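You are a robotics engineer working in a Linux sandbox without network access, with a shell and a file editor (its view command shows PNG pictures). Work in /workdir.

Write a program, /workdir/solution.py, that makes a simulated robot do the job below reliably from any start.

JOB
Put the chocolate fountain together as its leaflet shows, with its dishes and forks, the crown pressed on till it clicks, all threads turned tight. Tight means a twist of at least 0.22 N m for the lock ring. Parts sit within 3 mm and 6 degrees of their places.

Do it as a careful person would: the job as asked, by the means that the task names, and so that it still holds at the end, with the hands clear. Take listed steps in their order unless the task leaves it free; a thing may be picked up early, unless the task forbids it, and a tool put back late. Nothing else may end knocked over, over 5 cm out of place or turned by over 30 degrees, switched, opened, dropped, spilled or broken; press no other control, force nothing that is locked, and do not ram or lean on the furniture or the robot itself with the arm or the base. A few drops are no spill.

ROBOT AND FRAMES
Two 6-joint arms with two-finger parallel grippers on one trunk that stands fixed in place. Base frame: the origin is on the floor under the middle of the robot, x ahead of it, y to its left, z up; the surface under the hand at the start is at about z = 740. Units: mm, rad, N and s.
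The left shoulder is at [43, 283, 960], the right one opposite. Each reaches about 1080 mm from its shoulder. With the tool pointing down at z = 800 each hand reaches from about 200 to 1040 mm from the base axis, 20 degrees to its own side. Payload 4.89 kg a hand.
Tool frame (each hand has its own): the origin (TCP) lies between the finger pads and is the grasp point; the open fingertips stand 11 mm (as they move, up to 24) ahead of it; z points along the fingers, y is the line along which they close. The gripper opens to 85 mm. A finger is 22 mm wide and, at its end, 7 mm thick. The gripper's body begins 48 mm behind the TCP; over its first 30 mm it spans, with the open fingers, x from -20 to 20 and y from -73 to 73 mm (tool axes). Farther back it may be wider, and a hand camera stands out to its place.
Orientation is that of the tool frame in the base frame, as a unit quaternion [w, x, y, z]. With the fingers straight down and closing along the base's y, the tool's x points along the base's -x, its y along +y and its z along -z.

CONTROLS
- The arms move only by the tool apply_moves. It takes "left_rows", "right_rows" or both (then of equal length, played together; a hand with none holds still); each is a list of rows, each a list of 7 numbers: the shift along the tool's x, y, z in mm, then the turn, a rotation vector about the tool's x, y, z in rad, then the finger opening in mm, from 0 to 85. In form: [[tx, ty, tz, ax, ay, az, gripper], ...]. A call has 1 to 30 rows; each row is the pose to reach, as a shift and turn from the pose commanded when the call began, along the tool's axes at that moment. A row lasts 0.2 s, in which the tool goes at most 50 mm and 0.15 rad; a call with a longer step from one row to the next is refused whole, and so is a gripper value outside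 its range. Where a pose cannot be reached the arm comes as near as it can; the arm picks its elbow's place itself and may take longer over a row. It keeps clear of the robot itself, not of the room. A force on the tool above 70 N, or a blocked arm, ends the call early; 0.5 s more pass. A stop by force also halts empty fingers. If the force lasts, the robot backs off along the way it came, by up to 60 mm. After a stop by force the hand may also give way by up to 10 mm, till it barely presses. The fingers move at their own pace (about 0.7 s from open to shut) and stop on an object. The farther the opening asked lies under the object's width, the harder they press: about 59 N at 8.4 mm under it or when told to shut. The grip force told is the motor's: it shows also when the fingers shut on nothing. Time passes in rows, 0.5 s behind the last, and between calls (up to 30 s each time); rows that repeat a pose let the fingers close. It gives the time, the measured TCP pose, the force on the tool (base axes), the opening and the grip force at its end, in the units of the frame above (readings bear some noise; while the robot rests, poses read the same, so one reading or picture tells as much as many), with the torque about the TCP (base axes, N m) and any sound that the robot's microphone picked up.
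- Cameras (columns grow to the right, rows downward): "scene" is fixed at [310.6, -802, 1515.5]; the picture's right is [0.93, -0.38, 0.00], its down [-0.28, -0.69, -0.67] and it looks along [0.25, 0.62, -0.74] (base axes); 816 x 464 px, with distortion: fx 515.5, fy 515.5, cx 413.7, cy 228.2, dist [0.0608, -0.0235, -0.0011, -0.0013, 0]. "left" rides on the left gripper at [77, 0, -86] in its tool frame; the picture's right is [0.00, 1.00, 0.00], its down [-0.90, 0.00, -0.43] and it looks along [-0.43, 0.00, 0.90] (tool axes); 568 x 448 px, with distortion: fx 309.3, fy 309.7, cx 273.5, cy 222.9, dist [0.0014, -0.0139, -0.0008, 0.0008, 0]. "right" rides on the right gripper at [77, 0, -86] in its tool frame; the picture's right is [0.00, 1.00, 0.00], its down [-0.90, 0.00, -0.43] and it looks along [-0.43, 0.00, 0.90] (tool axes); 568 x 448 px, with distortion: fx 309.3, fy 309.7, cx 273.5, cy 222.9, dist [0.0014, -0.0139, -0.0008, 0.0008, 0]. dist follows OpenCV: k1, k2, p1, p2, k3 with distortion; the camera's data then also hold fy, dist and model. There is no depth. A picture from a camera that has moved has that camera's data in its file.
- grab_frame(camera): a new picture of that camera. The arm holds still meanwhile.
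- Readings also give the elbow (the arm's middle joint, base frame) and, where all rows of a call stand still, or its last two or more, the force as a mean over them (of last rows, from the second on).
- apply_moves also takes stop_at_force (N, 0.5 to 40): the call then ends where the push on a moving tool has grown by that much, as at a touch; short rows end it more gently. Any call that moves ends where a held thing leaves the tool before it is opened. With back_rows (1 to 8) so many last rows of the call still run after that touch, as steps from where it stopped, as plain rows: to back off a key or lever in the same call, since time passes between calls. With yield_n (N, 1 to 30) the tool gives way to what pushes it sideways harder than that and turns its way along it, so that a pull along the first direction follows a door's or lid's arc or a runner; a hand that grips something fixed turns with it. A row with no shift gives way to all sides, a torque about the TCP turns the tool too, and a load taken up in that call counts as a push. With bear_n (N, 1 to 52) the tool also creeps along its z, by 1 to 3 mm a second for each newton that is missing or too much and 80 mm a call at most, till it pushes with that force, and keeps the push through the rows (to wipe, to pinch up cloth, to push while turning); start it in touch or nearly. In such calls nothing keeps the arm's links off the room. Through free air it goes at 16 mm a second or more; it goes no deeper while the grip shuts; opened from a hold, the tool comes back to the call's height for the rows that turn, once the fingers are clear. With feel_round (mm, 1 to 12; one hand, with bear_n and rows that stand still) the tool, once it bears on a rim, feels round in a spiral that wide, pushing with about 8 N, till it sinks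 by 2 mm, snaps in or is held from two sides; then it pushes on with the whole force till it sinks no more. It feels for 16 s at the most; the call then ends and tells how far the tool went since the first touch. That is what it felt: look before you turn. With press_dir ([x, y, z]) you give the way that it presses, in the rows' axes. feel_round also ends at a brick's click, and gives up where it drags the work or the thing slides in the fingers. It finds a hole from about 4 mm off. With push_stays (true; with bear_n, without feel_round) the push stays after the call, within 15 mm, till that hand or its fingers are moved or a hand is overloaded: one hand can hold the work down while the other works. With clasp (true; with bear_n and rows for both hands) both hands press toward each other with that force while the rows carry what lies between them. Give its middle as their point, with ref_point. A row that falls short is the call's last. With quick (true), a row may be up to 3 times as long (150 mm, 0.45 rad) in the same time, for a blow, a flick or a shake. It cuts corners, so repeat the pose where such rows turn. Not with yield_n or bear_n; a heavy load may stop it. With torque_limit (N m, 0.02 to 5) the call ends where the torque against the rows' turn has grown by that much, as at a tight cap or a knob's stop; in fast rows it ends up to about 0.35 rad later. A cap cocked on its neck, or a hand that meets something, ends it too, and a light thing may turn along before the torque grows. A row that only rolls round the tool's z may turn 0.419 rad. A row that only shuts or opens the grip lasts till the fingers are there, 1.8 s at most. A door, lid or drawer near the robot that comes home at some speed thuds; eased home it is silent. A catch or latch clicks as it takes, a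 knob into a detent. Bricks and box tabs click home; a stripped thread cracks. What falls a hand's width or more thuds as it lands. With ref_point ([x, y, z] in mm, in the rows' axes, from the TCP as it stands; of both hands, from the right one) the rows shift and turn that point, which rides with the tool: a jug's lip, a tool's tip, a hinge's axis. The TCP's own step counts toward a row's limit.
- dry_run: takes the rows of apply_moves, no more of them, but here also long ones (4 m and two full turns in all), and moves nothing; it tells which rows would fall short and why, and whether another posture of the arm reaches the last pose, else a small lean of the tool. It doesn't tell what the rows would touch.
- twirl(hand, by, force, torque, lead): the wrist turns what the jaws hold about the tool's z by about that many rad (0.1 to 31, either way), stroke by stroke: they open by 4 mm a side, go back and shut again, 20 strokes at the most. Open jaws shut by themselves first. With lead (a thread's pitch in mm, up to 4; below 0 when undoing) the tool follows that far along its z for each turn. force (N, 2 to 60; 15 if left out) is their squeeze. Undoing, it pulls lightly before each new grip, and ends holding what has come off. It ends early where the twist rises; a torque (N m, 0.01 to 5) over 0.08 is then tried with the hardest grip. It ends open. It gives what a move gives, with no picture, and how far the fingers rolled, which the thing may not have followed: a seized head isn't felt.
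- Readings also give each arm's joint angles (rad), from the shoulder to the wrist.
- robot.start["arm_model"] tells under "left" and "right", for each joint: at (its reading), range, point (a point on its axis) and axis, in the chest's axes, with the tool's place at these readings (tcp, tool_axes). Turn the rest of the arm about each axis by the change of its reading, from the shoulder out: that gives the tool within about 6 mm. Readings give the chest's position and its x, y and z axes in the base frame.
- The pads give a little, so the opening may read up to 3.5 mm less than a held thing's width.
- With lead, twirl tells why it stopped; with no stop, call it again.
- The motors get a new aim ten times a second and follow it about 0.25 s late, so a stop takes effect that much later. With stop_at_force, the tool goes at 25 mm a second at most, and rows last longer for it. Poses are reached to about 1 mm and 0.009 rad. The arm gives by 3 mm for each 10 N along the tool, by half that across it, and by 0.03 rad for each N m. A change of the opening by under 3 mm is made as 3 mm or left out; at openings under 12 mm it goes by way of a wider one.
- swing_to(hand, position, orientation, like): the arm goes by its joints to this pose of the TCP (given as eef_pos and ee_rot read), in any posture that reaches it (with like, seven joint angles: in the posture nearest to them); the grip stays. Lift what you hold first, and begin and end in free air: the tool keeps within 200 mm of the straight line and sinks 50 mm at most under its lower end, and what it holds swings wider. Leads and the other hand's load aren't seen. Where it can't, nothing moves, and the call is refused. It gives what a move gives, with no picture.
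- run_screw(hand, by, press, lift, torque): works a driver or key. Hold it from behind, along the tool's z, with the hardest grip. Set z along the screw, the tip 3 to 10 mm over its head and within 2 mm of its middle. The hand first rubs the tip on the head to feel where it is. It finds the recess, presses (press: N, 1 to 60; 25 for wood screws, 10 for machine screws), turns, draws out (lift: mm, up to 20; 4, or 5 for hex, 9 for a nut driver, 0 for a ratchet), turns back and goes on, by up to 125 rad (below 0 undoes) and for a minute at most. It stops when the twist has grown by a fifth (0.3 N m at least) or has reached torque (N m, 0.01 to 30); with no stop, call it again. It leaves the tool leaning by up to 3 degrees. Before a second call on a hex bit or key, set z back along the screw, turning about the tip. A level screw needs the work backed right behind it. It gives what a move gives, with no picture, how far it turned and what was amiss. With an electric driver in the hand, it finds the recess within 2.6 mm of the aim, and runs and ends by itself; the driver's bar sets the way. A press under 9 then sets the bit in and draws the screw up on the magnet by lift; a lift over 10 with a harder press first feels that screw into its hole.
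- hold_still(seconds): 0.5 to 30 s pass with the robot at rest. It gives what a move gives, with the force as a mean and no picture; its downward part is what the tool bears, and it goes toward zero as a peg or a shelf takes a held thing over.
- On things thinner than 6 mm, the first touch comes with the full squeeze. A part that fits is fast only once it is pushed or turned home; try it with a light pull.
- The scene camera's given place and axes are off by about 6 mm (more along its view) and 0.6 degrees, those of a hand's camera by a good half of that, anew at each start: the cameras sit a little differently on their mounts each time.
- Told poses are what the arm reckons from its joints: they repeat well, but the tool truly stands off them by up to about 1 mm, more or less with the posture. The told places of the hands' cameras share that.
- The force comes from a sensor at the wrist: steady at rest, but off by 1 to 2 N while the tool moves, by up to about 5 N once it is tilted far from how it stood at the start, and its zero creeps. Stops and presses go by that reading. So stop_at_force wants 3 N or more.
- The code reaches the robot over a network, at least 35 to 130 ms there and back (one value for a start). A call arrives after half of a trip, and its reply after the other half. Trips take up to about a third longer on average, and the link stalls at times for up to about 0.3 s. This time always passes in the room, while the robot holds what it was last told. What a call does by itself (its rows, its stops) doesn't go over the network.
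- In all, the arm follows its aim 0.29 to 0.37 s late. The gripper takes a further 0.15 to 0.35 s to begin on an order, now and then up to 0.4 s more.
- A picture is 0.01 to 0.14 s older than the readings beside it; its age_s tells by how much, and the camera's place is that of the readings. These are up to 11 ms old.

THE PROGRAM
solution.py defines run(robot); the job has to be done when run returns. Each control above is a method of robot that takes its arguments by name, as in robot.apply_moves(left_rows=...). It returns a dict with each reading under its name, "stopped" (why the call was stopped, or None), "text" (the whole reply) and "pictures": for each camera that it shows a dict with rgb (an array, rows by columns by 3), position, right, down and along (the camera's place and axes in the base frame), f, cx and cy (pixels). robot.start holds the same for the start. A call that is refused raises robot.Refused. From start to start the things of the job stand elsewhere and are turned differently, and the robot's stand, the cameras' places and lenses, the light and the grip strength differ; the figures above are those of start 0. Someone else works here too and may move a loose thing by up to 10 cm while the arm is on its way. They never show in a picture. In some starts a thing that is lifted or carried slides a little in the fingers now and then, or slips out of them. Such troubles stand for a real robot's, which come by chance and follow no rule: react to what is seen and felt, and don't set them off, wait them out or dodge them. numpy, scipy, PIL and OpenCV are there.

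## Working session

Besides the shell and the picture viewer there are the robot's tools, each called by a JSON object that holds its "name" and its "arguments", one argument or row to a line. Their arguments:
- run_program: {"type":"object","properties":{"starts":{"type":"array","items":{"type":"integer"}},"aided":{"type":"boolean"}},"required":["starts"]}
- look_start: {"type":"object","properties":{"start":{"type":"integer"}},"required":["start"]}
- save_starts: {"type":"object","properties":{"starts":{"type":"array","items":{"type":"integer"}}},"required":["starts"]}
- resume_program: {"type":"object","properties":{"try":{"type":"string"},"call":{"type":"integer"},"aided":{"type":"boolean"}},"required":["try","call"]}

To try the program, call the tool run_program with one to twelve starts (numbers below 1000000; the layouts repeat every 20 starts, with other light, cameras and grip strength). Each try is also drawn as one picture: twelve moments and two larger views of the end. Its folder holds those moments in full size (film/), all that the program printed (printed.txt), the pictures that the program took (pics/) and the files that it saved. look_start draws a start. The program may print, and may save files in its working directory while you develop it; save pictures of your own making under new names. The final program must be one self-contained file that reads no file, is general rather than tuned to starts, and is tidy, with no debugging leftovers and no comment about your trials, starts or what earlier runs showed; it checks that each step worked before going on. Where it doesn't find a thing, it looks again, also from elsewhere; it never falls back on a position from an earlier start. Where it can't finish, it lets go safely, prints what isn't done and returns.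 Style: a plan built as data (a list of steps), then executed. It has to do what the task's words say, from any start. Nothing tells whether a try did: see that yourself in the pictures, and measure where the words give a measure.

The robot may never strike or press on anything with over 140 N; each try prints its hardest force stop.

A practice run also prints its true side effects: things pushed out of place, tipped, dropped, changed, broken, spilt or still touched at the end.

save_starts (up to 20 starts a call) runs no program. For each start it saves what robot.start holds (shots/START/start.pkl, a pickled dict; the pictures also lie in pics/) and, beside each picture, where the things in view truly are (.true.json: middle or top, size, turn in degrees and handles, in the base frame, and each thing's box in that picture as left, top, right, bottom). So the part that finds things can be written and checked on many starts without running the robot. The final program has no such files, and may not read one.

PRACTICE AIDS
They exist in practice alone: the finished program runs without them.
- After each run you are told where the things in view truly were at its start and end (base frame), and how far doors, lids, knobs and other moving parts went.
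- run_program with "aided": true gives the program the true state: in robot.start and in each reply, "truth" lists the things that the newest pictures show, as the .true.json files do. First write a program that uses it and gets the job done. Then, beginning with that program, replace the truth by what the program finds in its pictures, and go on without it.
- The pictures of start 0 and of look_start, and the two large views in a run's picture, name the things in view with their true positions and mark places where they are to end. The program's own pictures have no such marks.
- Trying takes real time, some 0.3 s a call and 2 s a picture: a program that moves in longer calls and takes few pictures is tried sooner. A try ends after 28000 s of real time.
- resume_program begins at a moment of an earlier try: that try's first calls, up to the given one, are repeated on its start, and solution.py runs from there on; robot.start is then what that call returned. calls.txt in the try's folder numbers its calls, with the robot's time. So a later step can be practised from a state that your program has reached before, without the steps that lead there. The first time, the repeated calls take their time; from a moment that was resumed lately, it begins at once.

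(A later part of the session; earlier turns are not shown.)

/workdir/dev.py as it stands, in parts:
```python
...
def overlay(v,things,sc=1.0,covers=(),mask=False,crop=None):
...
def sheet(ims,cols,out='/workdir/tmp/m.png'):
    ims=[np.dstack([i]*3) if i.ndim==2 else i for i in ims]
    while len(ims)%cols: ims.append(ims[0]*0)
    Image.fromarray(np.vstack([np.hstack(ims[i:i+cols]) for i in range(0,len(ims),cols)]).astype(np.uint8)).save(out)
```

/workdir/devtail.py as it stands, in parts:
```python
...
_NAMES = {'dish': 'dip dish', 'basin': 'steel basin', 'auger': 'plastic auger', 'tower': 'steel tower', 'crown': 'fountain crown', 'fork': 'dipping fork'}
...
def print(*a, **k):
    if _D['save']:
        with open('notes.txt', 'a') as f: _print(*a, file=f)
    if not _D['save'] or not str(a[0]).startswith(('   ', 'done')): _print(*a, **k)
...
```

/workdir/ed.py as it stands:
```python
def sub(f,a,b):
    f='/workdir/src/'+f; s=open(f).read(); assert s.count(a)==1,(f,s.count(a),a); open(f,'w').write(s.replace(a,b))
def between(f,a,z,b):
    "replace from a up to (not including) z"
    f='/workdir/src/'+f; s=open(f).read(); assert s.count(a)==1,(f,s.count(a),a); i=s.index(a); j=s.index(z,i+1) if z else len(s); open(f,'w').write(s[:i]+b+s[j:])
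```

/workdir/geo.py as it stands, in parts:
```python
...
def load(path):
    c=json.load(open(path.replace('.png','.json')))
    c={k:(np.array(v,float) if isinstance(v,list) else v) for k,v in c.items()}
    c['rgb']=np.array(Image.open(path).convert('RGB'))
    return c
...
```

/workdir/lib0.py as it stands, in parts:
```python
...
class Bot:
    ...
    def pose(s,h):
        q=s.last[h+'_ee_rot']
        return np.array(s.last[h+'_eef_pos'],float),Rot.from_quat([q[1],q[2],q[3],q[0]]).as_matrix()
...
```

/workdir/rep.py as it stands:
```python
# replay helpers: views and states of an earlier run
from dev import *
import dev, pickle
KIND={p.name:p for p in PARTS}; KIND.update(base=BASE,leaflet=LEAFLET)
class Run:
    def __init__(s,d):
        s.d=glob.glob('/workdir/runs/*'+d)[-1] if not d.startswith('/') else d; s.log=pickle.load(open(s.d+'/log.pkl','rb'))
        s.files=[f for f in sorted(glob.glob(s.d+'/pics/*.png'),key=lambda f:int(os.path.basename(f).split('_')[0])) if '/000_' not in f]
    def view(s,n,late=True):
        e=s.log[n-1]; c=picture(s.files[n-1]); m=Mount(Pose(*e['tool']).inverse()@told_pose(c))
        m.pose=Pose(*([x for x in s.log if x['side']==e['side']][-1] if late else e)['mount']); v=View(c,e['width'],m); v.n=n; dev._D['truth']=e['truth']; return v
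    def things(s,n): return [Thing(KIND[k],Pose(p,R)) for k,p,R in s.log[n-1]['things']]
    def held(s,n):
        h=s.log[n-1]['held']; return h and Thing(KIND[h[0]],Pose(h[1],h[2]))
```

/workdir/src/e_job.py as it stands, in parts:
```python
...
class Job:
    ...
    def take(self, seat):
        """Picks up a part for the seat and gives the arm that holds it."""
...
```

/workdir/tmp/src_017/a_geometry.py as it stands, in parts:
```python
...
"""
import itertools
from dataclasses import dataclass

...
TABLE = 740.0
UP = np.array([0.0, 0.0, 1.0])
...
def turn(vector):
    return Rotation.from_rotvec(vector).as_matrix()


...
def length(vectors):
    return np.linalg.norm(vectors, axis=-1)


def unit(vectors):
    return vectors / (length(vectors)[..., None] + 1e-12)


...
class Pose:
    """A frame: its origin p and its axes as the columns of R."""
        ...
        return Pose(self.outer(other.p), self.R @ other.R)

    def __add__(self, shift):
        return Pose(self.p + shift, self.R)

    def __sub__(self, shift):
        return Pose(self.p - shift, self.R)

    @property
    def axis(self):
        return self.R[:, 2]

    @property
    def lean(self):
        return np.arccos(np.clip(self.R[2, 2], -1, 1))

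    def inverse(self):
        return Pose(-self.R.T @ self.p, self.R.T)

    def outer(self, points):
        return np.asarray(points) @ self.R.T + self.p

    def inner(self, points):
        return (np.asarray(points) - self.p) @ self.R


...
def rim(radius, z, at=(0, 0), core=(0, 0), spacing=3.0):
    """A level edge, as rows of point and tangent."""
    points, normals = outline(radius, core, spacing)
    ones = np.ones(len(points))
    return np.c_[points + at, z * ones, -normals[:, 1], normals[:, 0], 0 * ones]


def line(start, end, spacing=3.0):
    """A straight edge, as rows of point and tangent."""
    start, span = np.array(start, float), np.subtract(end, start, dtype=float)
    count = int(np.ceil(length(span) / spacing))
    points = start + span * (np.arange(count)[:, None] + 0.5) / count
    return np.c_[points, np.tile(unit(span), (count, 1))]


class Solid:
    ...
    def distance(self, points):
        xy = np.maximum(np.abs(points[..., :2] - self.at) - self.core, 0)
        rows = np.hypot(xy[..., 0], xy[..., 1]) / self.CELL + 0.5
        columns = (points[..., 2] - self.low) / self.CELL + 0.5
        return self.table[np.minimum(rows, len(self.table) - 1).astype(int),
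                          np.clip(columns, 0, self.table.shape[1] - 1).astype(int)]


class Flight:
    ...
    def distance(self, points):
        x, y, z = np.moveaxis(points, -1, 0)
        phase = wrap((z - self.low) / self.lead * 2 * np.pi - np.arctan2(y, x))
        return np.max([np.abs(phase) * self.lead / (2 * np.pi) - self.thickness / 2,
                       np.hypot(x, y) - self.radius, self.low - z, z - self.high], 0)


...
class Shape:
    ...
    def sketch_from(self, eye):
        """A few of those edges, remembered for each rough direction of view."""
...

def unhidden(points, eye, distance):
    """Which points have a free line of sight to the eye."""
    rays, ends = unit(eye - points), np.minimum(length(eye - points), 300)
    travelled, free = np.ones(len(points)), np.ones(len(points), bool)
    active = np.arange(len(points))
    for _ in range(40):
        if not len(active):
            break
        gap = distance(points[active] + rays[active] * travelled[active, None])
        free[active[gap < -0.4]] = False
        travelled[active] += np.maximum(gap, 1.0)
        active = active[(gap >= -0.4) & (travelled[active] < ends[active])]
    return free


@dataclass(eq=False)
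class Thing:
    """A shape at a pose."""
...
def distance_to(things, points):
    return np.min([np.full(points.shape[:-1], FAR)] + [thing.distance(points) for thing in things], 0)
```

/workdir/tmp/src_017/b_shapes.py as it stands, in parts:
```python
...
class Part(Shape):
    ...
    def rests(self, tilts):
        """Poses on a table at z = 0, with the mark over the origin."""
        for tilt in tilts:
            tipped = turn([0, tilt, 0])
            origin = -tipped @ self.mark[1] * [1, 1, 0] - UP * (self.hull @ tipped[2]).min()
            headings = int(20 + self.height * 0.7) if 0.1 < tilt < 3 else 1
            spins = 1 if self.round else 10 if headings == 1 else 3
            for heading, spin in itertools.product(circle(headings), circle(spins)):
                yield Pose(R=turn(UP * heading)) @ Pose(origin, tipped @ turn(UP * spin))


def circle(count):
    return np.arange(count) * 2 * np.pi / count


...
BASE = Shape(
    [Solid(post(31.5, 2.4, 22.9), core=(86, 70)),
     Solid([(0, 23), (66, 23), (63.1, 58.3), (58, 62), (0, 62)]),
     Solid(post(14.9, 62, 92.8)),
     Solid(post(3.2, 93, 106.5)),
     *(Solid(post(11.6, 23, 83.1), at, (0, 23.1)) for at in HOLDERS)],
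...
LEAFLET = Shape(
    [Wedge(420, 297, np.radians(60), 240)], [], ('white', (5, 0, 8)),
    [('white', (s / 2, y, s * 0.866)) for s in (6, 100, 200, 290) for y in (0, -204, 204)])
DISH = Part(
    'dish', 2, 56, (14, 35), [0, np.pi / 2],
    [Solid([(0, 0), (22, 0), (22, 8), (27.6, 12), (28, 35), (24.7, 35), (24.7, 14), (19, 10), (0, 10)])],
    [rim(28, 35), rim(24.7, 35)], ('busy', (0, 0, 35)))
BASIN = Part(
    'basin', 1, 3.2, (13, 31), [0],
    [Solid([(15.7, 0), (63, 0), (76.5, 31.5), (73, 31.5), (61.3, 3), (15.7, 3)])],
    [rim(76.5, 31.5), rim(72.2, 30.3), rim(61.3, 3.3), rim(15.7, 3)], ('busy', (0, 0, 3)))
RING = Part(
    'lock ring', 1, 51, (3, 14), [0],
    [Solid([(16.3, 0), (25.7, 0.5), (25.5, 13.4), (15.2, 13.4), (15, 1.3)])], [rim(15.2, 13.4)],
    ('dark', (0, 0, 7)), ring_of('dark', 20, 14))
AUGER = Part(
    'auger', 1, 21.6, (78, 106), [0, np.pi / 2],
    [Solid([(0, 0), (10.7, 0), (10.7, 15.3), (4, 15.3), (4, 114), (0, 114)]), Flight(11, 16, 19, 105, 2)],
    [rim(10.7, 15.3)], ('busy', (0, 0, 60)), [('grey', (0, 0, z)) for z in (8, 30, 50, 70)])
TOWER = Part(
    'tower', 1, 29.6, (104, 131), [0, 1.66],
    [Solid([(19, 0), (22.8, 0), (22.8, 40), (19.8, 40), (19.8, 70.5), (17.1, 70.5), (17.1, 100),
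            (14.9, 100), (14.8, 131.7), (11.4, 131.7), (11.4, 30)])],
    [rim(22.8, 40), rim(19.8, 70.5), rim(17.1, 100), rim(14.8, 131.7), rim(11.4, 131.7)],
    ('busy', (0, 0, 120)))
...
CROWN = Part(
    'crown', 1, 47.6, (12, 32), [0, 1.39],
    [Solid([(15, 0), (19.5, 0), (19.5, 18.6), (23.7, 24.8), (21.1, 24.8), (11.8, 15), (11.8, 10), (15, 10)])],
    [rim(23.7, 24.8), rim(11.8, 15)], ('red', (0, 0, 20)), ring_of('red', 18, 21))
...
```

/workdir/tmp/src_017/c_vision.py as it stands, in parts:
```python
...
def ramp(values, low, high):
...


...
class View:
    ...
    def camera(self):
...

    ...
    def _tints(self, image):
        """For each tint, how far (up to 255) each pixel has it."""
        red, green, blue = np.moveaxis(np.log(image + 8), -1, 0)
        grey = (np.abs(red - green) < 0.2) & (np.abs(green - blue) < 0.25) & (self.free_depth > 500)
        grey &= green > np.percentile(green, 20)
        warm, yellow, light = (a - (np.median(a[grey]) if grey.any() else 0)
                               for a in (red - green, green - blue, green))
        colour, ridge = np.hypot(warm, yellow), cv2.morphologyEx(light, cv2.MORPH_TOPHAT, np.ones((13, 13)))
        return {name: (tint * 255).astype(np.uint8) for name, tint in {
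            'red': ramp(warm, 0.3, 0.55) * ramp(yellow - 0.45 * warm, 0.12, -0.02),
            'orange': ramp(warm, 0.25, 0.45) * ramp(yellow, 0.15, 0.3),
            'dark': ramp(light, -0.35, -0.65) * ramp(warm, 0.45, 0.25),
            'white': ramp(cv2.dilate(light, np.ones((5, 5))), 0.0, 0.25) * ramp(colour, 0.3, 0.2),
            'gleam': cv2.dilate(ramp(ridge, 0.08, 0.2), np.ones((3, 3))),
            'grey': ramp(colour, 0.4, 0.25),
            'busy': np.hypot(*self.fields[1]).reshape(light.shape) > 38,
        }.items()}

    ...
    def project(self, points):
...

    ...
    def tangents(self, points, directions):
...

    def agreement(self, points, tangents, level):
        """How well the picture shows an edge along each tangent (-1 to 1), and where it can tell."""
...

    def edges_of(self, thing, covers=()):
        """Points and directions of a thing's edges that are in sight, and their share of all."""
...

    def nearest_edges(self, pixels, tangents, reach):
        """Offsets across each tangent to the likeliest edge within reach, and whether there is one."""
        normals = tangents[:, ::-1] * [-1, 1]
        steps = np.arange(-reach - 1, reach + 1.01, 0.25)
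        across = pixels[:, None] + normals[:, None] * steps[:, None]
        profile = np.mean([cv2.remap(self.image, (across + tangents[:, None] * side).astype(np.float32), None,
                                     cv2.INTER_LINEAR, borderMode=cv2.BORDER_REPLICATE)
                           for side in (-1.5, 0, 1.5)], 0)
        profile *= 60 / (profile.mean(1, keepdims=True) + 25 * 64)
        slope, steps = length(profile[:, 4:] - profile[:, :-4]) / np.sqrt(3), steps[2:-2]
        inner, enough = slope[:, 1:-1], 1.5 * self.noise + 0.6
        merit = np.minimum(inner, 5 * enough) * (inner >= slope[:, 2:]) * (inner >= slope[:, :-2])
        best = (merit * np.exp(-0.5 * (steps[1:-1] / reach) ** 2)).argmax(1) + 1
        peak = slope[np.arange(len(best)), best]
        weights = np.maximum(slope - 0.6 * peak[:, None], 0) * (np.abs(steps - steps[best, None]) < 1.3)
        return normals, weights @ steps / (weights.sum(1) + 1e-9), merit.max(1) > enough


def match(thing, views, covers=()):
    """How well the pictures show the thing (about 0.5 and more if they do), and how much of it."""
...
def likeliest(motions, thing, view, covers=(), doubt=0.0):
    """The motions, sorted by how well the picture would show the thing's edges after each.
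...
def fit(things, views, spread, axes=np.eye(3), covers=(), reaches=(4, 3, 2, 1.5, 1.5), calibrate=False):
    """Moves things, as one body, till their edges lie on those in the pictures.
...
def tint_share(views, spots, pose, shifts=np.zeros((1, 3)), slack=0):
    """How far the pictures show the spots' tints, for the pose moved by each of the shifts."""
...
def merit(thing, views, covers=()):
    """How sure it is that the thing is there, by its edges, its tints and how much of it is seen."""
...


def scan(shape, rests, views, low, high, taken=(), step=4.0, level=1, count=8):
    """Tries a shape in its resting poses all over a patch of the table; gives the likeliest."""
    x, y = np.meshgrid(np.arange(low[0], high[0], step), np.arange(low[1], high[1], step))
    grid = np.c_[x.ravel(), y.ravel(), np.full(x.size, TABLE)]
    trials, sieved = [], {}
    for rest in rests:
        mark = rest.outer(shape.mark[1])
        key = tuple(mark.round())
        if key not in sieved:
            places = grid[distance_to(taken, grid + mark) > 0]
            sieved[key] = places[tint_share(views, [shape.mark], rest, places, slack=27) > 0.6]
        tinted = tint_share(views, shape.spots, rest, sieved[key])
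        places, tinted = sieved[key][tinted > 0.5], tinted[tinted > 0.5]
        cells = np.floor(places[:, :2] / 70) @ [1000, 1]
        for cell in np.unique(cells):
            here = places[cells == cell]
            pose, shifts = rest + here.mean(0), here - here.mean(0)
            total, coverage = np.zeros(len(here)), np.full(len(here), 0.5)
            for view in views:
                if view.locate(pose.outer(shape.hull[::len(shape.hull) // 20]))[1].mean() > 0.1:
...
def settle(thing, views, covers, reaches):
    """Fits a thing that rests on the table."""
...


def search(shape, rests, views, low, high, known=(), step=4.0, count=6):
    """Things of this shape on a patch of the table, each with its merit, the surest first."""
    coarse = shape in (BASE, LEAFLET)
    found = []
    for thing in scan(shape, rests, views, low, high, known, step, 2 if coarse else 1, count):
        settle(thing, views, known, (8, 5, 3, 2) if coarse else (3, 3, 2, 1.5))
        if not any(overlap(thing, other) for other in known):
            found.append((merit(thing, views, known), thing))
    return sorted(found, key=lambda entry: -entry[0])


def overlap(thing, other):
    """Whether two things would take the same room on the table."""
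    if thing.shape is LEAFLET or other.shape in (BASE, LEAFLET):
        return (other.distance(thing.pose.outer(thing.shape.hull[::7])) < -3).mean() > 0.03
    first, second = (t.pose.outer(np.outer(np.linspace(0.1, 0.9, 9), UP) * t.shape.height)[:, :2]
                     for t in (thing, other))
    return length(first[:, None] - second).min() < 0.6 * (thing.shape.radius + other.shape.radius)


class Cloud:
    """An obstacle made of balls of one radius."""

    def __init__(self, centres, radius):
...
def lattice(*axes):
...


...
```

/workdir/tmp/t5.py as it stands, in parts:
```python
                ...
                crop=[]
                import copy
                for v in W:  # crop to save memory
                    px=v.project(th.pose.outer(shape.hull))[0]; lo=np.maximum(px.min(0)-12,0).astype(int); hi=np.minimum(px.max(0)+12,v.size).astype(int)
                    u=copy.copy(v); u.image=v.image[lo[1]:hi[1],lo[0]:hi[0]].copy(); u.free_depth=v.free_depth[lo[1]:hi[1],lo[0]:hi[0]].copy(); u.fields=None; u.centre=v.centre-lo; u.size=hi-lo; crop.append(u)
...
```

```bash
cd /workdir; cat > tmp/t23.py <<'EOF'
from rep import *
import glob
for d in sorted(glob.glob('/workdir/runs/018*')+glob.glob('/workdir/runs/019*')):
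    r=Run(d); views=[r.view(n) for n in range(1,17)]
    th=r.things(17); lf=[t for t in th if t.shape is LEAFLET]; x0=min(t.pose.p[0] for t in lf)
    xs=np.arange(x0+120,x0+300,1.5); pts=lattice(xs,range(-600,520,8),[TABLE])[:,:,0]; S=0;N=0
    for v in views:
        a,s=v.agreement(pts,v.tangents(pts,np.array([0,1.,0])),1); S=S+a.sum(1); N=N+s.sum(1)
    q=S/(N+50); k=q.argmax()
    print(d[-3:],round(x0),'wall',round(xs[k]),round(xs[k]-x0),round(q[k],2),'next',round(q[np.abs(xs-xs[k])>12].max(),2))
EOF
cd tmp; ../py t23.py
```

```text
300 897 wall 1092 195 0.14 next 0.13
301 943 wall 1139 196 0.13 next 0.12
302 898 wall 1091 194 0.18 next 0.14
303 943 wall 1154 212 0.12 next 0.11
304 850 wall 1055 206 0.13 next 0.11
305 900 wall 1106 206 0.11 next 0.1
306 847 wall 1055 208 0.16 next 0.14
307 946 wall 1138 192 0.11 next 0.1
308 947 wall 1139 192 0.15 next 0.11
309 797 wall 1005 208 0.17 next 0.16
310 797 wall 1004 207 0.22 next 0.18
311 895 wall 1106 212 0.11 next 0.11
312 950 wall 1157 207 0.12 next 0.12
313 795 wall 1005 210 0.14 next 0.13
314 891 wall 1107 216 0.16 next 0.14
315 796 wall 1003 207 0.13 next 0.13
316 799 wall 1000 201 0.17 next 0.09
317 798 wall 1005 207 0.17 next 0.13
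```

```bash
cd /workdir; python3 - <<'EOF'
from ed import *
f='a_geometry.py'
between(f,'def unhidden(points, eye, distance):','@dataclass(eq=False)','''def free_run(points, rays, ends, distance):
    """How far each ray from its point runs before it meets something; inf if it gets to its end."""
    travelled, hit = np.ones(len(points)), np.zeros(len(points), bool)
    active = np.arange(len(points))
    for _ in range(40):
        if not len(active):
            break
        gap = distance(points[active] + rays[active] * travelled[active, None])
        hit[active[gap < -0.4]] = True
        active, gap = active[gap >= -0.4], gap[gap >= -0.4]
        travelled[active] += np.maximum(gap, 1.0)
        active = active[travelled[active] < ends[active]]
    return np.where(hit, travelled, np.inf)


def unhidden(points, eye, distance):
    """Which points have a free line of sight to the eye."""
    return np.isinf(free_run(points, unit(eye - points), np.minimum(length(eye - points), 300), distance))


''')
f='b_shapes.py'
sub(f,"headings = int(20 + self.height * 0.7) if 0.1 < tilt < 3 else 1","headings = 1 + int(np.sin(tilt) * (12 + 1.5 * self.reach))")
sub(f,"'dish', 2, 56, (14, 35), [0, np.pi / 2],","'dish', 2, 56, (14, 35), [0, np.pi / 2, np.pi],")
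sub(f,"[rim(28, 35), rim(24.7, 35)], ('busy', (0, 0, 35)))","[rim(28, 35), rim(24.7, 35), rim(22, 0)], ('busy', (0, 0, 35)))")
sub(f,"'crown', 1, 47.6, (12, 32), [0, 1.39],","'crown', 1, 47.6, (12, 32), [0, 1.39, np.pi],")
f='c_vision.py'
between(f,'def scan(shape, rests','        tinted = tint_share(views, shape.spots','''class Relief:
    """The height of the known things over a patch of the table, for finding parts that fell on them."""

    def __init__(self, things, low, high):
        self.low = low - 150
        tops = lattice(*(np.arange(a, b, 2) for a, b in zip(self.low, high + 150)), [TABLE + 240])[:, :, 0]
        drops = free_run(tops.reshape(-1, 3), np.tile(-UP, (tops[..., 0].size, 1)), np.full(tops[..., 0].size, 240),
                         lambda points: distance_to(things, points))
        heights = np.maximum(TABLE + 240 - drops, TABLE).reshape(tops.shape[:2]).astype(np.float32)
        self.narrowed, self.widened = cv2.erode(heights, np.ones((3, 3))), cv2.dilate(heights, np.ones((5, 5)))

    def perches(self, shape, rest, places):
        """Of the places, raised onto the things, those where a shape in this pose is propped on both sides."""
        hull = rest.outer(shape.hull[np.linspace(0, len(shape.hull) - 1, 150).astype(int)])
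        strides = [self.narrowed.shape[1], 1]
        cells = (np.round((places[:, :2] - self.low) / 2) @ strides).astype(int)[:, None] \\
            + (np.round(hull[:, :2] / 2) @ strides).astype(int)
        heights = (self.narrowed.take(cells) - hull[:, 2]).max(1)
        near = heights[:, None] + hull[:, 2] - self.widened.take(cells) < 4
        ahead = (hull - rest.outer(shape.middle))[:, :2] @ unit(rest.axis[:2])
        propped = (near & (ahead > -3)).any(1) & (near & (ahead < 3)).any(1) & (self.widened.take(cells).max(1) > TABLE)
        return np.c_[places[:, :2], heights][propped]


def scan(shape, rests, views, low, high, taken, step, level, count, relief):
    """Tries a shape in its resting poses all over a patch of the table, or of its relief; gives the likeliest."""
    grid = lattice(*(np.arange(a, b, step) for a, b in zip(low, high)), [TABLE]).reshape(-1, 3)
    trials, sieved = [], {}
    for rest in rests:
        mark = rest.outer(shape.mark[1])
        key = tuple(mark.round())
        if relief or key not in sieved:
            places = relief.perches(shape, rest, grid) if relief else grid[distance_to(taken, grid + mark) > 0]
            sieved[key] = places[tint_share(views, [shape.mark], rest, places, slack=27) > 0.6]
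''')
between(f,'def search(shape, rests','def overlap(','''def search(shape, rests, views, low, high, known=(), step=4.0, count=6):
    """Things of this shape on a patch of the table, each with its merit, the surest first."""
    coarse = shape in (BASE, LEAFLET)
    found = []
    for thing in scan(shape, rests, views, low, high, known, step, 2 if coarse else 1, count, None):
        settle(thing, views, known, (8, 5, 3, 2) if coarse else (3, 3, 2, 1.5))
        if not any(overlap(thing, other) for other in known):
            found.append((merit(thing, views, known), thing))
    return sorted(found, key=lambda entry: -entry[0])


def search_perched(part, views, low, high, known):
    """Like search, for a part that lies on the known things or leans against them."""
    rests = part.rests(np.arange(0, 2.3, 6 / part.reach))
    found = []
    for thing in scan(part, rests, views, low, high, known, 5, 1, 12, Relief(known, low, high)):
        fit([thing], views, [5, 5, 5, 0.15, 0.15, 0.15], covers=known, reaches=(4, 4, 3, 3, 2, 1.5, 1.5))
        if distance_to(known, thing.pose.outer(part.hull)).min() > -4:
            found.append((merit(thing, views, known), thing))
    return sorted(found, key=lambda entry: -entry[0])


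''')
EOF
python3 - <<'EOF'
import pickle,numpy as np
np.set_printoptions(precision=0,suppress=True)
for s,a,b in ((310,32,40),(310,54,70),(312,35,45),(315,19,30),(316,37,45),(317,19,24),(314,83,92),(313,44,53)):
    L=pickle.load(open('/workdir/runs/019_start%d/log.pkl'%s,'rb'))
    print(s,[(e['n'],e['side'][0],*map(int,e['tool'][0])) for e in L[a-1:b]])
EOF
```

```text
310 [(32, 'r', 514, -236, 1027), (33, 'r', 547, -416, 962), (34, 'r', 541, -347, 809), (35, 'r', 513, -346, 1028), (36, 'r', 547, -167, 961), (37, 'r', 539, -344, 809), (38, 'r', 540, -343, 765), (39, 'r', 510, -345, 1028), (40, 'r', 545, -165, 962)]
310 [(54, 'l', 419, 211, 1080), (55, 'l', 669, 211, 1080), (56, 'l', 668, -59, 1081), (57, 'l', 419, -58, 1081), (58, 'r', 419, -508, 1079), (59, 'r', 669, -507, 1080), (60, 'r', 670, -207, 1080), (61, 'r', 420, -208, 1080), (62, 'l', 559, 515, 903), (63, 'l', 602, 588, 904), (64, 'l', 595, 591, 903), (65, 'l', 642, 506, 904), (66, 'l', 605, 524, 912), (67, 'l', 610, 574, 904), (68, 'l', 486, 329, 904), (69, 'l', 486, 231, 904), (70, 'l', 502, 285, 904)]
312 [(35, 'l', 604, -3, 1028), (36, 'l', 478, -110, 962), (37, 'l', 544, 135, 962), (38, 'r', 722, -175, 961), (39, 'l', 419, 212, 1080), (40, 'l', 671, 212, 1079), (41, 'l', 670, -58, 1079), (42, 'l', 419, -57, 1080), (43, 'r', 420, -508, 1079), (44, 'r', 670, -507, 1079), (45, 'r', 669, -207, 1079)]
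315 [(19, 'r', 411, -148, 1027), (20, 'r', 351, 23, 962), (21, 'r', 480, -254, 898), (22, 'r', 509, -296, 890), (23, 'r', 479, -272, 898), (24, 'r', 508, -315, 890), (25, 'r', 512, -247, 828), (26, 'r', 511, -247, 773), (27, 'r', 478, -247, 1028), (28, 'r', 512, -426, 961), (29, 'r', 512, -246, 829), (30, 'r', 512, -246, 773)]
316 [(37, 'r', 513, -174, 1027), (38, 'r', 548, -353, 960), (39, 'r', 392, -83, 961), (40, 'r', 703, -264, 960), (41, 'l', 419, 212, 1078), (42, 'l', 669, 213, 1078), (43, 'l', 669, -57, 1078), (44, 'l', 418, -56, 1080), (45, 'r', 419, -508, 1079)]
317 [(19, 'r', 436, -99, 1028), (20, 'r', 555, -236, 961), (21, 'l', 554, 71, 962), (22, 'l', 309, 8, 962), (23, 'l', 549, 26, 911), (24, 'l', 590, -47, 911)]
314 [(83, 'l', 420, 211, 1078), (84, 'l', 670, 211, 1079), (85, 'l', 669, -59, 1077), (86, 'l', 419, -58, 1077), (87, 'r', 421, -508, 1080), (88, 'r', 670, -507, 1079), (89, 'r', 669, -207, 1079), (90, 'r', 419, -208, 1079)]
313 [(44, 'l', 419, 212, 1079), (45, 'l', 670, 211, 1079), (46, 'l', 669, -59, 1079), (47, 'l', 419, -57, 1079), (48, 'r', 421, -507, 1080), (49, 'r', 670, -506, 1079), (50, 'r', 670, -207, 1080), (51, 'r', 419, -207, 1080)]
```

```bash
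cd /workdir/tmp; cat > t24.py <<'EOF'
from rep import *
import dev
CASES=[('019_start310',RING,[32,33]),('019_start310',TOWER,[54,55,56,57,60,61]),('019_start312',BASIN,[35,36,37,38]),('019_start315',DISH,[19,20]),('019_start316',RING,[37,38,39,40]),
 ('019_start317',DISH,[19,20,21,22]),('019_start317',AUGER,[78,79,80,81,84,85]),('019_start314',CROWN,[85,86,89,90]),('019_start313',AUGER,[44,45,46,47])]
for i in map(int,sys.argv[1:]):
    d,part,ns=CASES[i]; r=Run(d); views=[r.view(n) for n in ns]; known=r.things(ns[0])
    T=[t for n in ns for t in r.log[n-1]['truth'] if t['name']==dev._NAMES.get(part.name,part.name) and t['tilt']>3][0]
    c=np.array(T['centre']); lo,hi=c[:2]+[-170,-250],c[:2]+[250,170]
    t0=time.time(); F=search(part,list(part.rests(part.tilts)),views,lo,hi,known); t1=time.time()
    P=search_perched(part,views,lo,hi,known); t2=time.time()
    f=lambda L:[(round(s,2),(t.middle-c).round().astype(int).tolist(),round(np.degrees(t.pose.lean))) for s,t in L[:3]]
    print(i,part.name,c,T['tilt'],'\n   flat %.0fs'%(t1-t0),f(F),'\n   perched %.0fs'%(t2-t1),f(P),flush=True)
EOF
nproc; for i in 0 1 2 3 4 5 6 7 8; do ../py t24.py $i > o$i.txt 2>&1 & done; wait; cat o[0-8].txt
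```

```text
2
0 lock ring [ 544. -345.  753.] 15 
   flat 1s [(0.17, [1, -3, -6], 0)] 
   perched 65s [(0.19, [61, 130, 35], 91), (0.18, [22, 113, 24], 90), (0.18, [-21, 111, 12], 81)]
1 tower [ 649. -103.  857.] 76 
   flat 84s [] 
   perched 317s [(0.15, [237, 34, 73], 94), (0.12, [-179, 45, -49], 106), (0.12, [-133, -41, -20], 119)]
2 basin [734. 179. 801.] 62 
   flat 11s [] 
   perched 396s [(0.23, [256, -36, 19], 103), (0.2, [3, 21, 9], 127), (0.19, [247, 83, -18], 20)]
3 dish [ 510. -247.  763.] 18 
   flat 22s [] 
   perched 100s [(0.29, [-53, -177, -1], 6), (0.23, [55, 90, 7], 109), (0.22, [80, 74, -4], 111)]
4 lock ring [ 568. -299.  756.] 22 
   flat 4s [] 
   perched 69s [(0.27, [1, 0, 0], 23), (0.11, [-101, 146, 20], 8), (0.1, [-30, 100, 18], 92)]
5 dish [ 596. -148.  757.] 180 
   flat 45s [(0.41, [0, -1, 0], 180), (0.16, [-62, -5, 11], 90)] 
   perched 143s [(0.35, [220, -122, 54], 76), (0.33, [215, -50, 32], 124), (0.27, [-68, -21, 12], 99)]
6 auger [461.  43. 830.] 80 
   flat 118s [(0.08, [32, -166, -33], 0)] 
   perched 359s [(0.16, [3, -1, -2], 97), (0.12, [-94, 17, -11], 15), (0.12, [-25, -35, 55], 12)]
7 crown [771. -97. 761.] 80 
   flat 10s [(0.32, [-1, 0, 0], 80), (0.17, [-17, -6, 0], 80), (0.13, [11, 3, 0], 80)] 
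   perched 69s [(0.16, [-152, 156, 151], 69), (0.16, [-13, -5, 3], 85), (0.14, [214, 145, 180], 33)]
8 auger [620. 247. 751.] 90 
   flat 104s [(0.29, [0, 1, 0], 90), (0.17, [8, 20, 0], 90), (0.16, [-7, -15, 0], 90)] 
   perched 325s [(0.25, [246, 49, 40], 33), (0.24, [49, 88, 124], 22), (0.2, [7, 15, -1], 90)]
```

```bash
cd /workdir/tmp; cat > t25.py <<'EOF'
from rep import *
import dev,pickle
from t24cases import CASES
out=[];ims=[]
for i,(d,part,ns) in enumerate(CASES):
    part=KIND[part]; r=Run(d); views=[r.view(n) for n in ns]; known=r.things(ns[0])
    T=[t for n in ns for t in r.log[n-1]['truth'] if t['name']==dev._NAMES.get(part.name,part.name) and t['tilt']>3][0]
    c=np.array(T['centre']); L=[]
    for h,sp in itertools.product(circle(72),circle(1 if part.round else 8)):
        R=turn(UP*h)@turn([0,np.radians(T['tilt']),0])@turn(UP*sp); t=Thing(part,Pose(c-R@part.middle,R)); L.append((match(t,views)[0],t))
    B=[]
    for s,t in sorted(L,key=lambda e:-e[0])[:6]:
        fit([t],views,[5,5,5,.15,.15,.15],covers=known,reaches=(4,4,3,3,2,1.5,1.5)); B.append((merit(t,views,known),t))
    s,t=max(B,key=lambda e:e[0]); out.append((t.pose.p,t.pose.R))
    print(i,part.name,round(s,2),match(t,views,known),(t.middle-c).round(),round(np.degrees(t.pose.lean)),T['tilt'],flush=True)
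    vs=sorted(views,key=lambda v:-v.edges_of(t,known)[2])[:2]
    ims+=[overlay(v,[t],1.3,known,crop=200) for v in vs]
pickle.dump(out,open('true_perched.pkl','wb')); sheet(ims,6)
EOF
cat > t24cases.py <<'EOF'
CASES=[('019_start310','lock ring',[32,33]),('019_start310','tower',[54,55,56,57,60,61]),('019_start312','basin',[35,36,37,38]),('019_start315','dish',[19,20]),('019_start316','lock ring',[37,38,39,40]),
 ('019_start317','dish',[19,20,21,22]),('019_start317','auger',[78,79,80,81,84,85]),('019_start314','crown',[85,86,89,90]),('019_start313','auger',[44,45,46,47])]
EOF
../py t25.py
```

```text
0 lock ring 0.22 (0.5327391832779738, 2.0) [ 0. -1.  0.] 15 15
1 tower 0.25 (0.2784801761628248, 5.05715319304983) [-1. -0. -1.] 75 76
2 basin 0.35 (0.4170190180969584, 2.696463560334528) [ 1.  0. -1.] 62 62
3 dish 0.4 (0.5008907175843456, 1.9846153846153847) [-0.  0.  0.] 18 18
4 lock ring 0.27 (0.5422540568751596, 4.0) [ 1. -0. -0.] 23 22
5 dish 0.44 (0.5097843302794896, 3.118369480010452) [ 0. -1. -1.] 179 180
6 auger 0.27 (0.31760617424611953, 3.1180726965342354) [-1. -1. -0.] 79 80
7 crown 0.33 (0.40137474945025875, 2.6522492357280196) [-1. -0.  0.] 80 80
8 auger 0.32 (0.3799901231227429, 2.606936416184971) [ 0.  0. -2.] 91 90
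```

View /workdir/tmp/m.png

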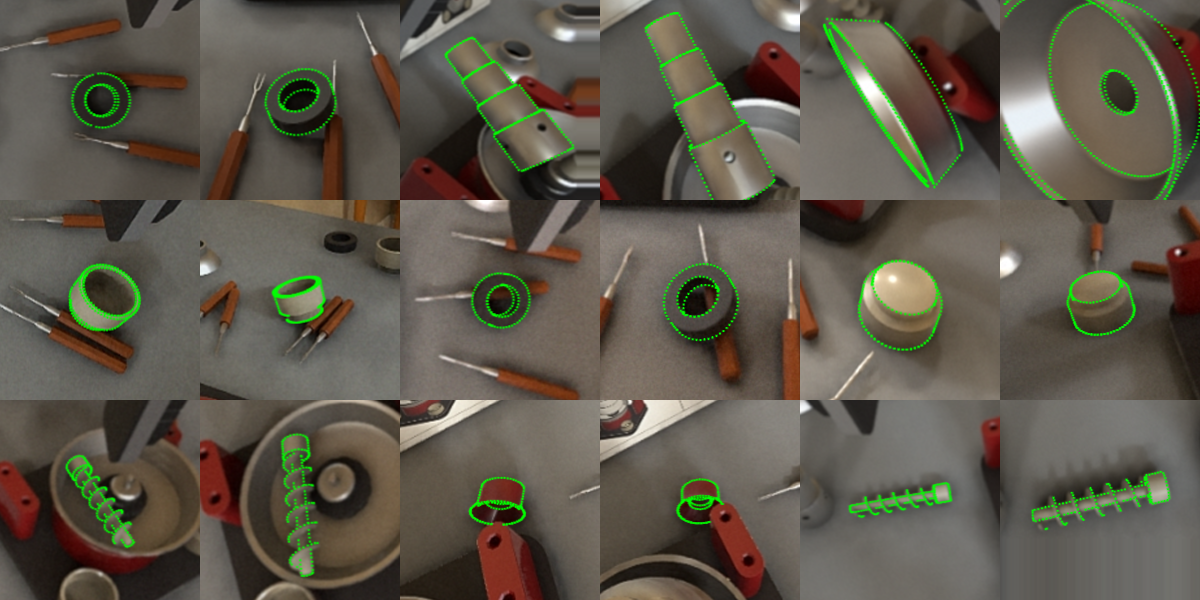

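```bash
cd /workdir/tmp; cat > t26.py <<'EOF'
from rep import *
import dev,pickle,copy
from t24cases import CASES
TP=pickle.load(open('true_perched.pkl','rb'))
def without(view,things):
    mask=np.ones(view.size[::-1],np.uint8)
    for thing in things:
        P,D,_=view.edges_of(thing,things)
        for a,b in zip(view.project(P-2*D).round().astype(int).tolist(),view.project(P+2*D).round().astype(int).tolist()): cv2.line(mask,a,b,0,4)
    v=copy.copy(view); v.fields=[f*mask.ravel().astype(np.int8) for f in view.fields]; return v
def pscore(shape,pose,views,level):
    tot,cov=0,0.5
    for view in views:
        e=shape.sketch_from(pose.inner(view.camera.p)); P=pose.outer(e[:,:3]); a,s=view.agreement(P,view.tangents(P,e[:,3:]@pose.R.T),level); tot+=a.mean(); cov+=s.mean()
    return tot/cov
level=int(sys.argv[1])
for i in map(int,sys.argv[2:]):
    d,part,ns=CASES[i]; part=KIND[part]; r=Run(d); views=[r.view(n) for n in ns]; known=r.things(ns[0]); true=Thing(part,Pose(*TP[i])); c=true.middle
    known=[t for t in known if t.shape is not LEAFLET]; V=[without(v,known) for v in views]
    lo,hi=c[:2]+[-200,-200],c[:2]+[140,200]
    t0=time.time(); L=scan(part,part.rests(np.arange(0,2.3,6/part.reach)),V,lo,hi,known,5,level,30,Relief(known,lo,hi))
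    print(i,part.name,'true',round(pscore(part,true.pose,V,level),2),round(merit(true,V,known),2),'%.0fs'%(time.time()-t0))
    out=[]
    for k,t in enumerate(L):
        s=pscore(part,t.pose,V,level); fit([t],views,[5,5,5,.15,.15,.15],covers=known,reaches=(6,4,4,3,3,2,1.5,1.5)); out.append((round(merit(t,V,known),2),k,round(s,2),(t.middle-c).round().astype(int).tolist(),round(np.degrees(np.arccos(min(1,t.pose.axis@true.pose.axis))))))
    print('   ',sorted(out)[::-1][:3],'near',[o for o in out if length(o[3])<25],flush=True)
EOF
(../py t26.py 1 1 2 6 4 > o1.txt 2>&1 &  ../py t26.py 2 1 2 6 4 > o2.txt 2>&1 ; wait); cat o1.txt o2.txt
```

```text
1 tower true 0.13 0.2 106s
    [(0.2, 8, 0.07, [0, 0, 0], 0), (0.09, 26, 0.06, [98, -151, -45], 95), (0.08, 21, 0.06, [81, -103, -73], 52)] near [(0.2, 8, 0.07, [0, 0, 0], 0)]
2 basin true 0.24 0.32 111s
    [(0.18, 4, 0.11, [2, 0, 2], 5), (0.14, 14, 0.08, [61, -120, 54], 162), (0.13, 3, 0.11, [91, 139, -7], 21)] near [(0.18, 4, 0.11, [2, 0, 2], 5)]
6 auger true 0.13 0.22 153s
    [(0.16, 2, 0.07, [-2, 0, 0], 1), (0.09, 14, 0.06, [82, 31, -16], 47), (0.08, 11, 0.05, [-32, 8, 4], 2)] near [(0.07, 1, 0.08, [18, -11, 0], 16), (0.16, 2, 0.07, [-2, 0, 0], 1), (0.05, 27, 0.05, [-6, -19, 3], 29)]
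4 lock ring true 0.26 0.21 8s
    [(0.2, 0, 0.25, [0, 0, 0], 0), (0.07, 1, 0.1, [30, -1, 11], 87), (0.05, 19, 0.04, [-59, 103, 8], 85)] near [(0.2, 0, 0.25, [0, 0, 0], 0), (0.05, 3, 0.07, [10, -1, 21], 99), (0.05, 4, 0.08, [-13, 14, 12], 126), (0.03, 7, 0.06, [-14, -10, 12], 109)]
1 tower true 0.05 0.2 108s
    [(0.08, 22, 0.05, [-133, 50, -30], 172), (0.07, 26, 0.05, [135, 211, -60], 84), (0.07, 25, 0.05, [14, -80, -8], 121)] near []
2 basin true 0.17 0.32 106s
    [(0.17, 4, 0.08, [51, 117, -4], 15), (0.15, 2, 0.09, [122, -191, -26], 71), (0.15, 0, 0.1, [2, 21, 10], 165)] near [(0.15, 0, 0.1, [2, 21, 10], 165), (0.12, 12, 0.07, [-3, -15, 15], 14)]
6 auger true 0.06 0.22 154s
    [(0.16, 6, 0.05, [-2, 0, 0], 1), (0.08, 3, 0.06, [-67, 38, -13], 83), (0.07, 15, 0.05, [61, -96, -13], 53)] near [(0.07, 4, 0.05, [18, -11, 0], 16), (0.16, 6, 0.05, [-2, 0, 0], 1)]
4 lock ring true 0.14 0.21 8s
    [(0.2, 0, 0.14, [0, 0, 0], 0), (0.07, 1, 0.08, [30, -1, 11], 87), (0.05, 6, 0.07, [-20, 100, 11], 80)] near [(0.2, 0, 0.14, [0, 0, 0], 0), (0.05, 4, 0.06, [10, -1, 21], 99), (0.05, 5, 0.06, [-11, 13, 11], 125), (0.04, 12, 0.04, [-9, -16, 8], 114), (0.02, 18, 0.04, [15, 16, 8], 87)]
```

```bash
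cd /workdir; cat runs/01[789]*/notes.txt | grep -A1 "choice" | grep -v "^--" | paste - - | awk '{print $2}' | sort -n | tail -25 | tr '\n' ' '; grep -H -A1 "choice [3-9]\.\|choice [1-9][0-9]" runs/01[789]*/notes.txt | grep -v "^--" | cut -c1-120 | head -30; grep -h "found lock" runs/018*/notes.txt | cut -c1-60; grep -h "found" runs/018*/notes.txt | awk '{print $2, $(NF>8?4:3)}' | head -0; grep -h "check tower\|check auger" runs/018*/notes.txt | cut -c1-70
```

```text
2.04 2.04 2.04 2.04 2.04 2.04 2.04 2.05 2.05 2.05 2.05 2.06 2.07 2.07 2.09 2.1 2.12 2.12 2.14 2.14 2.35 2.82 2.84 3.54 3.62 runs/017_start227/notes.txt:    choice 3.54 left [1076.    97.3  805.8] [-0.8  1.1  0. ]
runs/017_start227/notes.txt-    TOOLDIFF [-1.1  0.6 -0.1]
runs/018_start307/notes.txt:    choice 3.62 left [1077.    96.   805.8] [-0.8  1.1  0. ]
runs/018_start307/notes.txt-    sight tower 0.18 [-4.1  4.3 -0. ] [(0.18, array([-4. ,  4.5,  0. ]))] #43
    found lock ring 0.46 [ 413.9 -136.9  746.7] 0.0
    found lock ring 0.53 [ 797.9 -469.6  746.7] 0.0
    found lock ring 0.49 [ 740.2 -450.2  746.7] 0.0
    found lock ring 0.5 [ 710.2 -443.2  746.7] 0.0
    found lock ring 0.48 [ 501.  -230.9  746.7] 0.0
    found lock ring 0.41 [ 804.8 -377.   746.7] 0.0
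    found lock ring 0.51 [1008.9 -327.4  746.7] 0.0
    found lock ring 0.43 [ 528.9 -568.7  746.7] 0.0
    found lock ring 0.52 [ 794.8 -516.4  746.7] 0.0
    found lock ring 0.44 [ 526.9 -284.9  746.7] 0.0
    found lock ring 0.52 [ 615.  -488.6  746.7] 0.0
    check auger 0.4 1.0 [ 0.9  0.4 -2. ] 0.1 #41
    check tower 0.43 0.97 [ 0.4  0.  -0.1] 0.2 #45
    check auger 0.41 1.0 [ 0.4  0.1 -0.2] 0.2 #45
    check tower 0.44 0.97 [-0.2 -0.3 -0.2] 0.1 #49
    check auger 0.34 1.0 [ 0.3  0.1 -0.3] 0.1 #39
    check tower 0.49 0.97 [-0.  -0.2 -0. ] 0.0 #43
    check auger 0.41 1.0 [ 0.4 -0.2  1.2] 0.2 #39
    check tower 0.5 0.96 [ 1.4 -0.5 -0.1] 0.4 #43
    check auger 0.37 1.0 [ 0.3 -0.1 -0.2] 0.2 #39
    check tower 0.47 0.98 [1.  0.3 0.3] 0.1 #43
    check auger 0.39 1.0 [-0.4 -0.2  0.2] 0.1 #39
    check tower 0.46 0.97 [0.2 0.6 0.4] 0.1 #43
    check auger 0.28 1.0 [ 0.4 -0.   0.2] 0.4 #40
    check tower 0.45 0.97 [-0.5  0.1  0. ] 0.1 #44
    check auger 0.39 1.0 [ 0.  -0.3  0.3] 0.1 #42
    check tower 0.0 0.0 [ 0.5 -0.6 -1.3] 0.4 #46
    check tower 0.38 2.0 [ 0.6 -0.9 -1. ] 0.2 #48
    check auger 0.34 1.0 [ 0.4 -0.4 -0.2] 0.1 #49
    check tower 0.44 0.97 [0.1 0.2 0.2] 0.1 #53
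    check auger 0.42 1.0 [ 0.8  0.5 -2.1] 0.2 #39
    check tower 0.44 0.97 [ 0.2 -0.3 -0.3] 0.0 #43
```

```bash
cd /workdir; python3 - <<'EOF'
from ed import *
f='a_geometry.py'
sub(f,"import itertools\n","import copy\nimport itertools\n")
sub(f,'''    def inverse(self):
''','''    @property
    def heading(self):
        return np.arctan2(self.R[1, 2], self.R[0, 2])

    def inverse(self):
''')
f='c_vision.py'
sub(f,"'dark': ramp(light, -0.35, -0.65)","'dark': ramp(light, -0.25, -0.55)")
sub(f,'''    def nearest_edges(self''','''    def without(self, things):
        """This view, less the edges that the things account for."""
        mask = np.ones(self.size[::-1], np.int8)
        for thing in things:
            points, directions, _ = self.edges_of(thing, things)
            strokes = self.project(points[:, None] + directions[:, None] * [[-2], [2]])
            cv2.polylines(mask, list(strokes.round().astype(np.int32)), False, 0, 4)
        view = copy.copy(self)
        view.fields = [field * mask.ravel() for field in self.fields]
        return view

    def nearest_edges(self''')
between(f,'class Relief:','def scan(','''class Relief:
    """The height of the known things over a patch of the table, for finding parts that fell on them."""

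    def __init__(self, things, low, high):
        self.low = low - 150
        grid = lattice(*(np.arange(a, b, 2) for a, b in zip(self.low, high + 150)), [TABLE + 240])
        tops = grid.reshape(-1, 3)
        drops = free_run(tops, np.tile(-UP, (len(tops), 1)), tops[:, 2] - TABLE, lambda p: distance_to(things, p))
        heights = np.maximum(tops[:, 2] - drops, TABLE).reshape(grid.shape[:2]).astype(np.float32)
        self.narrowed, self.widened = cv2.erode(heights, np.ones((3, 3))), cv2.dilate(heights, np.ones((5, 5)))

    def perches(self, part, rest, places):
        """Of the places, raised onto the things, those where a part in this pose would be propped up.

        A small lean needs no known prop: the part may have pushed a fork under itself as it fell.
        """
        hull = rest.outer(part.hull[np.linspace(0, len(part.hull) - 1, 150).astype(int)])
        cells = sum(np.round(xy / 2).astype(int) @ [self.narrowed.shape[1], 1]
                    for xy in (places[:, None, :2] - self.low, hull[:, :2]))
        heights, ground = (self.narrowed.take(cells) - hull[:, 2]).max(1), self.widened.take(cells)
        near = heights[:, None] + hull[:, 2] - ground < 4
        ahead = (hull - rest.outer(part.middle))[:, :2] @ unit(rest.axis[:2])
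        propped = (near & (ahead > -3)).any(1) & (near & (ahead < 3)).any(1) & (ground > TABLE).any(1)
        return np.c_[places[:, :2], heights][propped | (abs(rest.lean - part.tilts[0]) < 0.5)]


''')
between(f,'def search_perched(','def overlap(','''def search_perched(part, views, low, high, known):
    """Like search, for a part that lies on the known things or leans against them."""
    props = [thing for thing in known if thing.shape is not LEAFLET]
    rests, bare = part.rests(np.arange(0, 2.3, 6 / part.reach)), [view.without(props) for view in views]
    found = []
    for thing in scan(part, rests, bare, low, high, known, 5, 1, 24, Relief(props, low, high)):
        fit([thing], views, [5, 5, 5, 0.15, 0.15, 0.15], covers=known, reaches=(6, 4, 4, 3, 3, 2, 1.5, 1.5))
        hull = thing.pose.outer(part.hull)
        if distance_to(known, hull).min() > -5 and hull[:, 2].min() > TABLE - 3:
            found.append((0.9 * merit(thing, bare, known), thing))
    return found


''')
sub(f,'''            places = relief.perches(shape, rest, grid) if relief else grid[distance_to(taken, grid + mark) > 0]
''','''            places = relief.perches(shape, rest, grid) if relief else grid
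            places = places[distance_to(taken, places + mark) > 0]
''')
sub(f,'''    first, second = (t.pose.outer(np.outer(np.linspace(0.1, 0.9, 9), UP) * t.shape.height)[:, :2]
                     for t in (thing, other))
''','''    first, second = (t.pose.outer(np.outer(np.linspace(0.1, 0.9, 9), UP) * t.shape.height) * [1, 1, 0 if flat else 1]
                     for t in (thing, other))
''') if 0 else None
EOF
grep -n "overlap" src/*.py
```

```text
src/c_vision.py:346:        if not any(overlap(thing, other) for other in known):
src/c_vision.py:364:def overlap(thing, other):
src/e_job.py:141:            return self.missing(thing.shape) and not any(overlap(thing, other) for other in self.loose)
```

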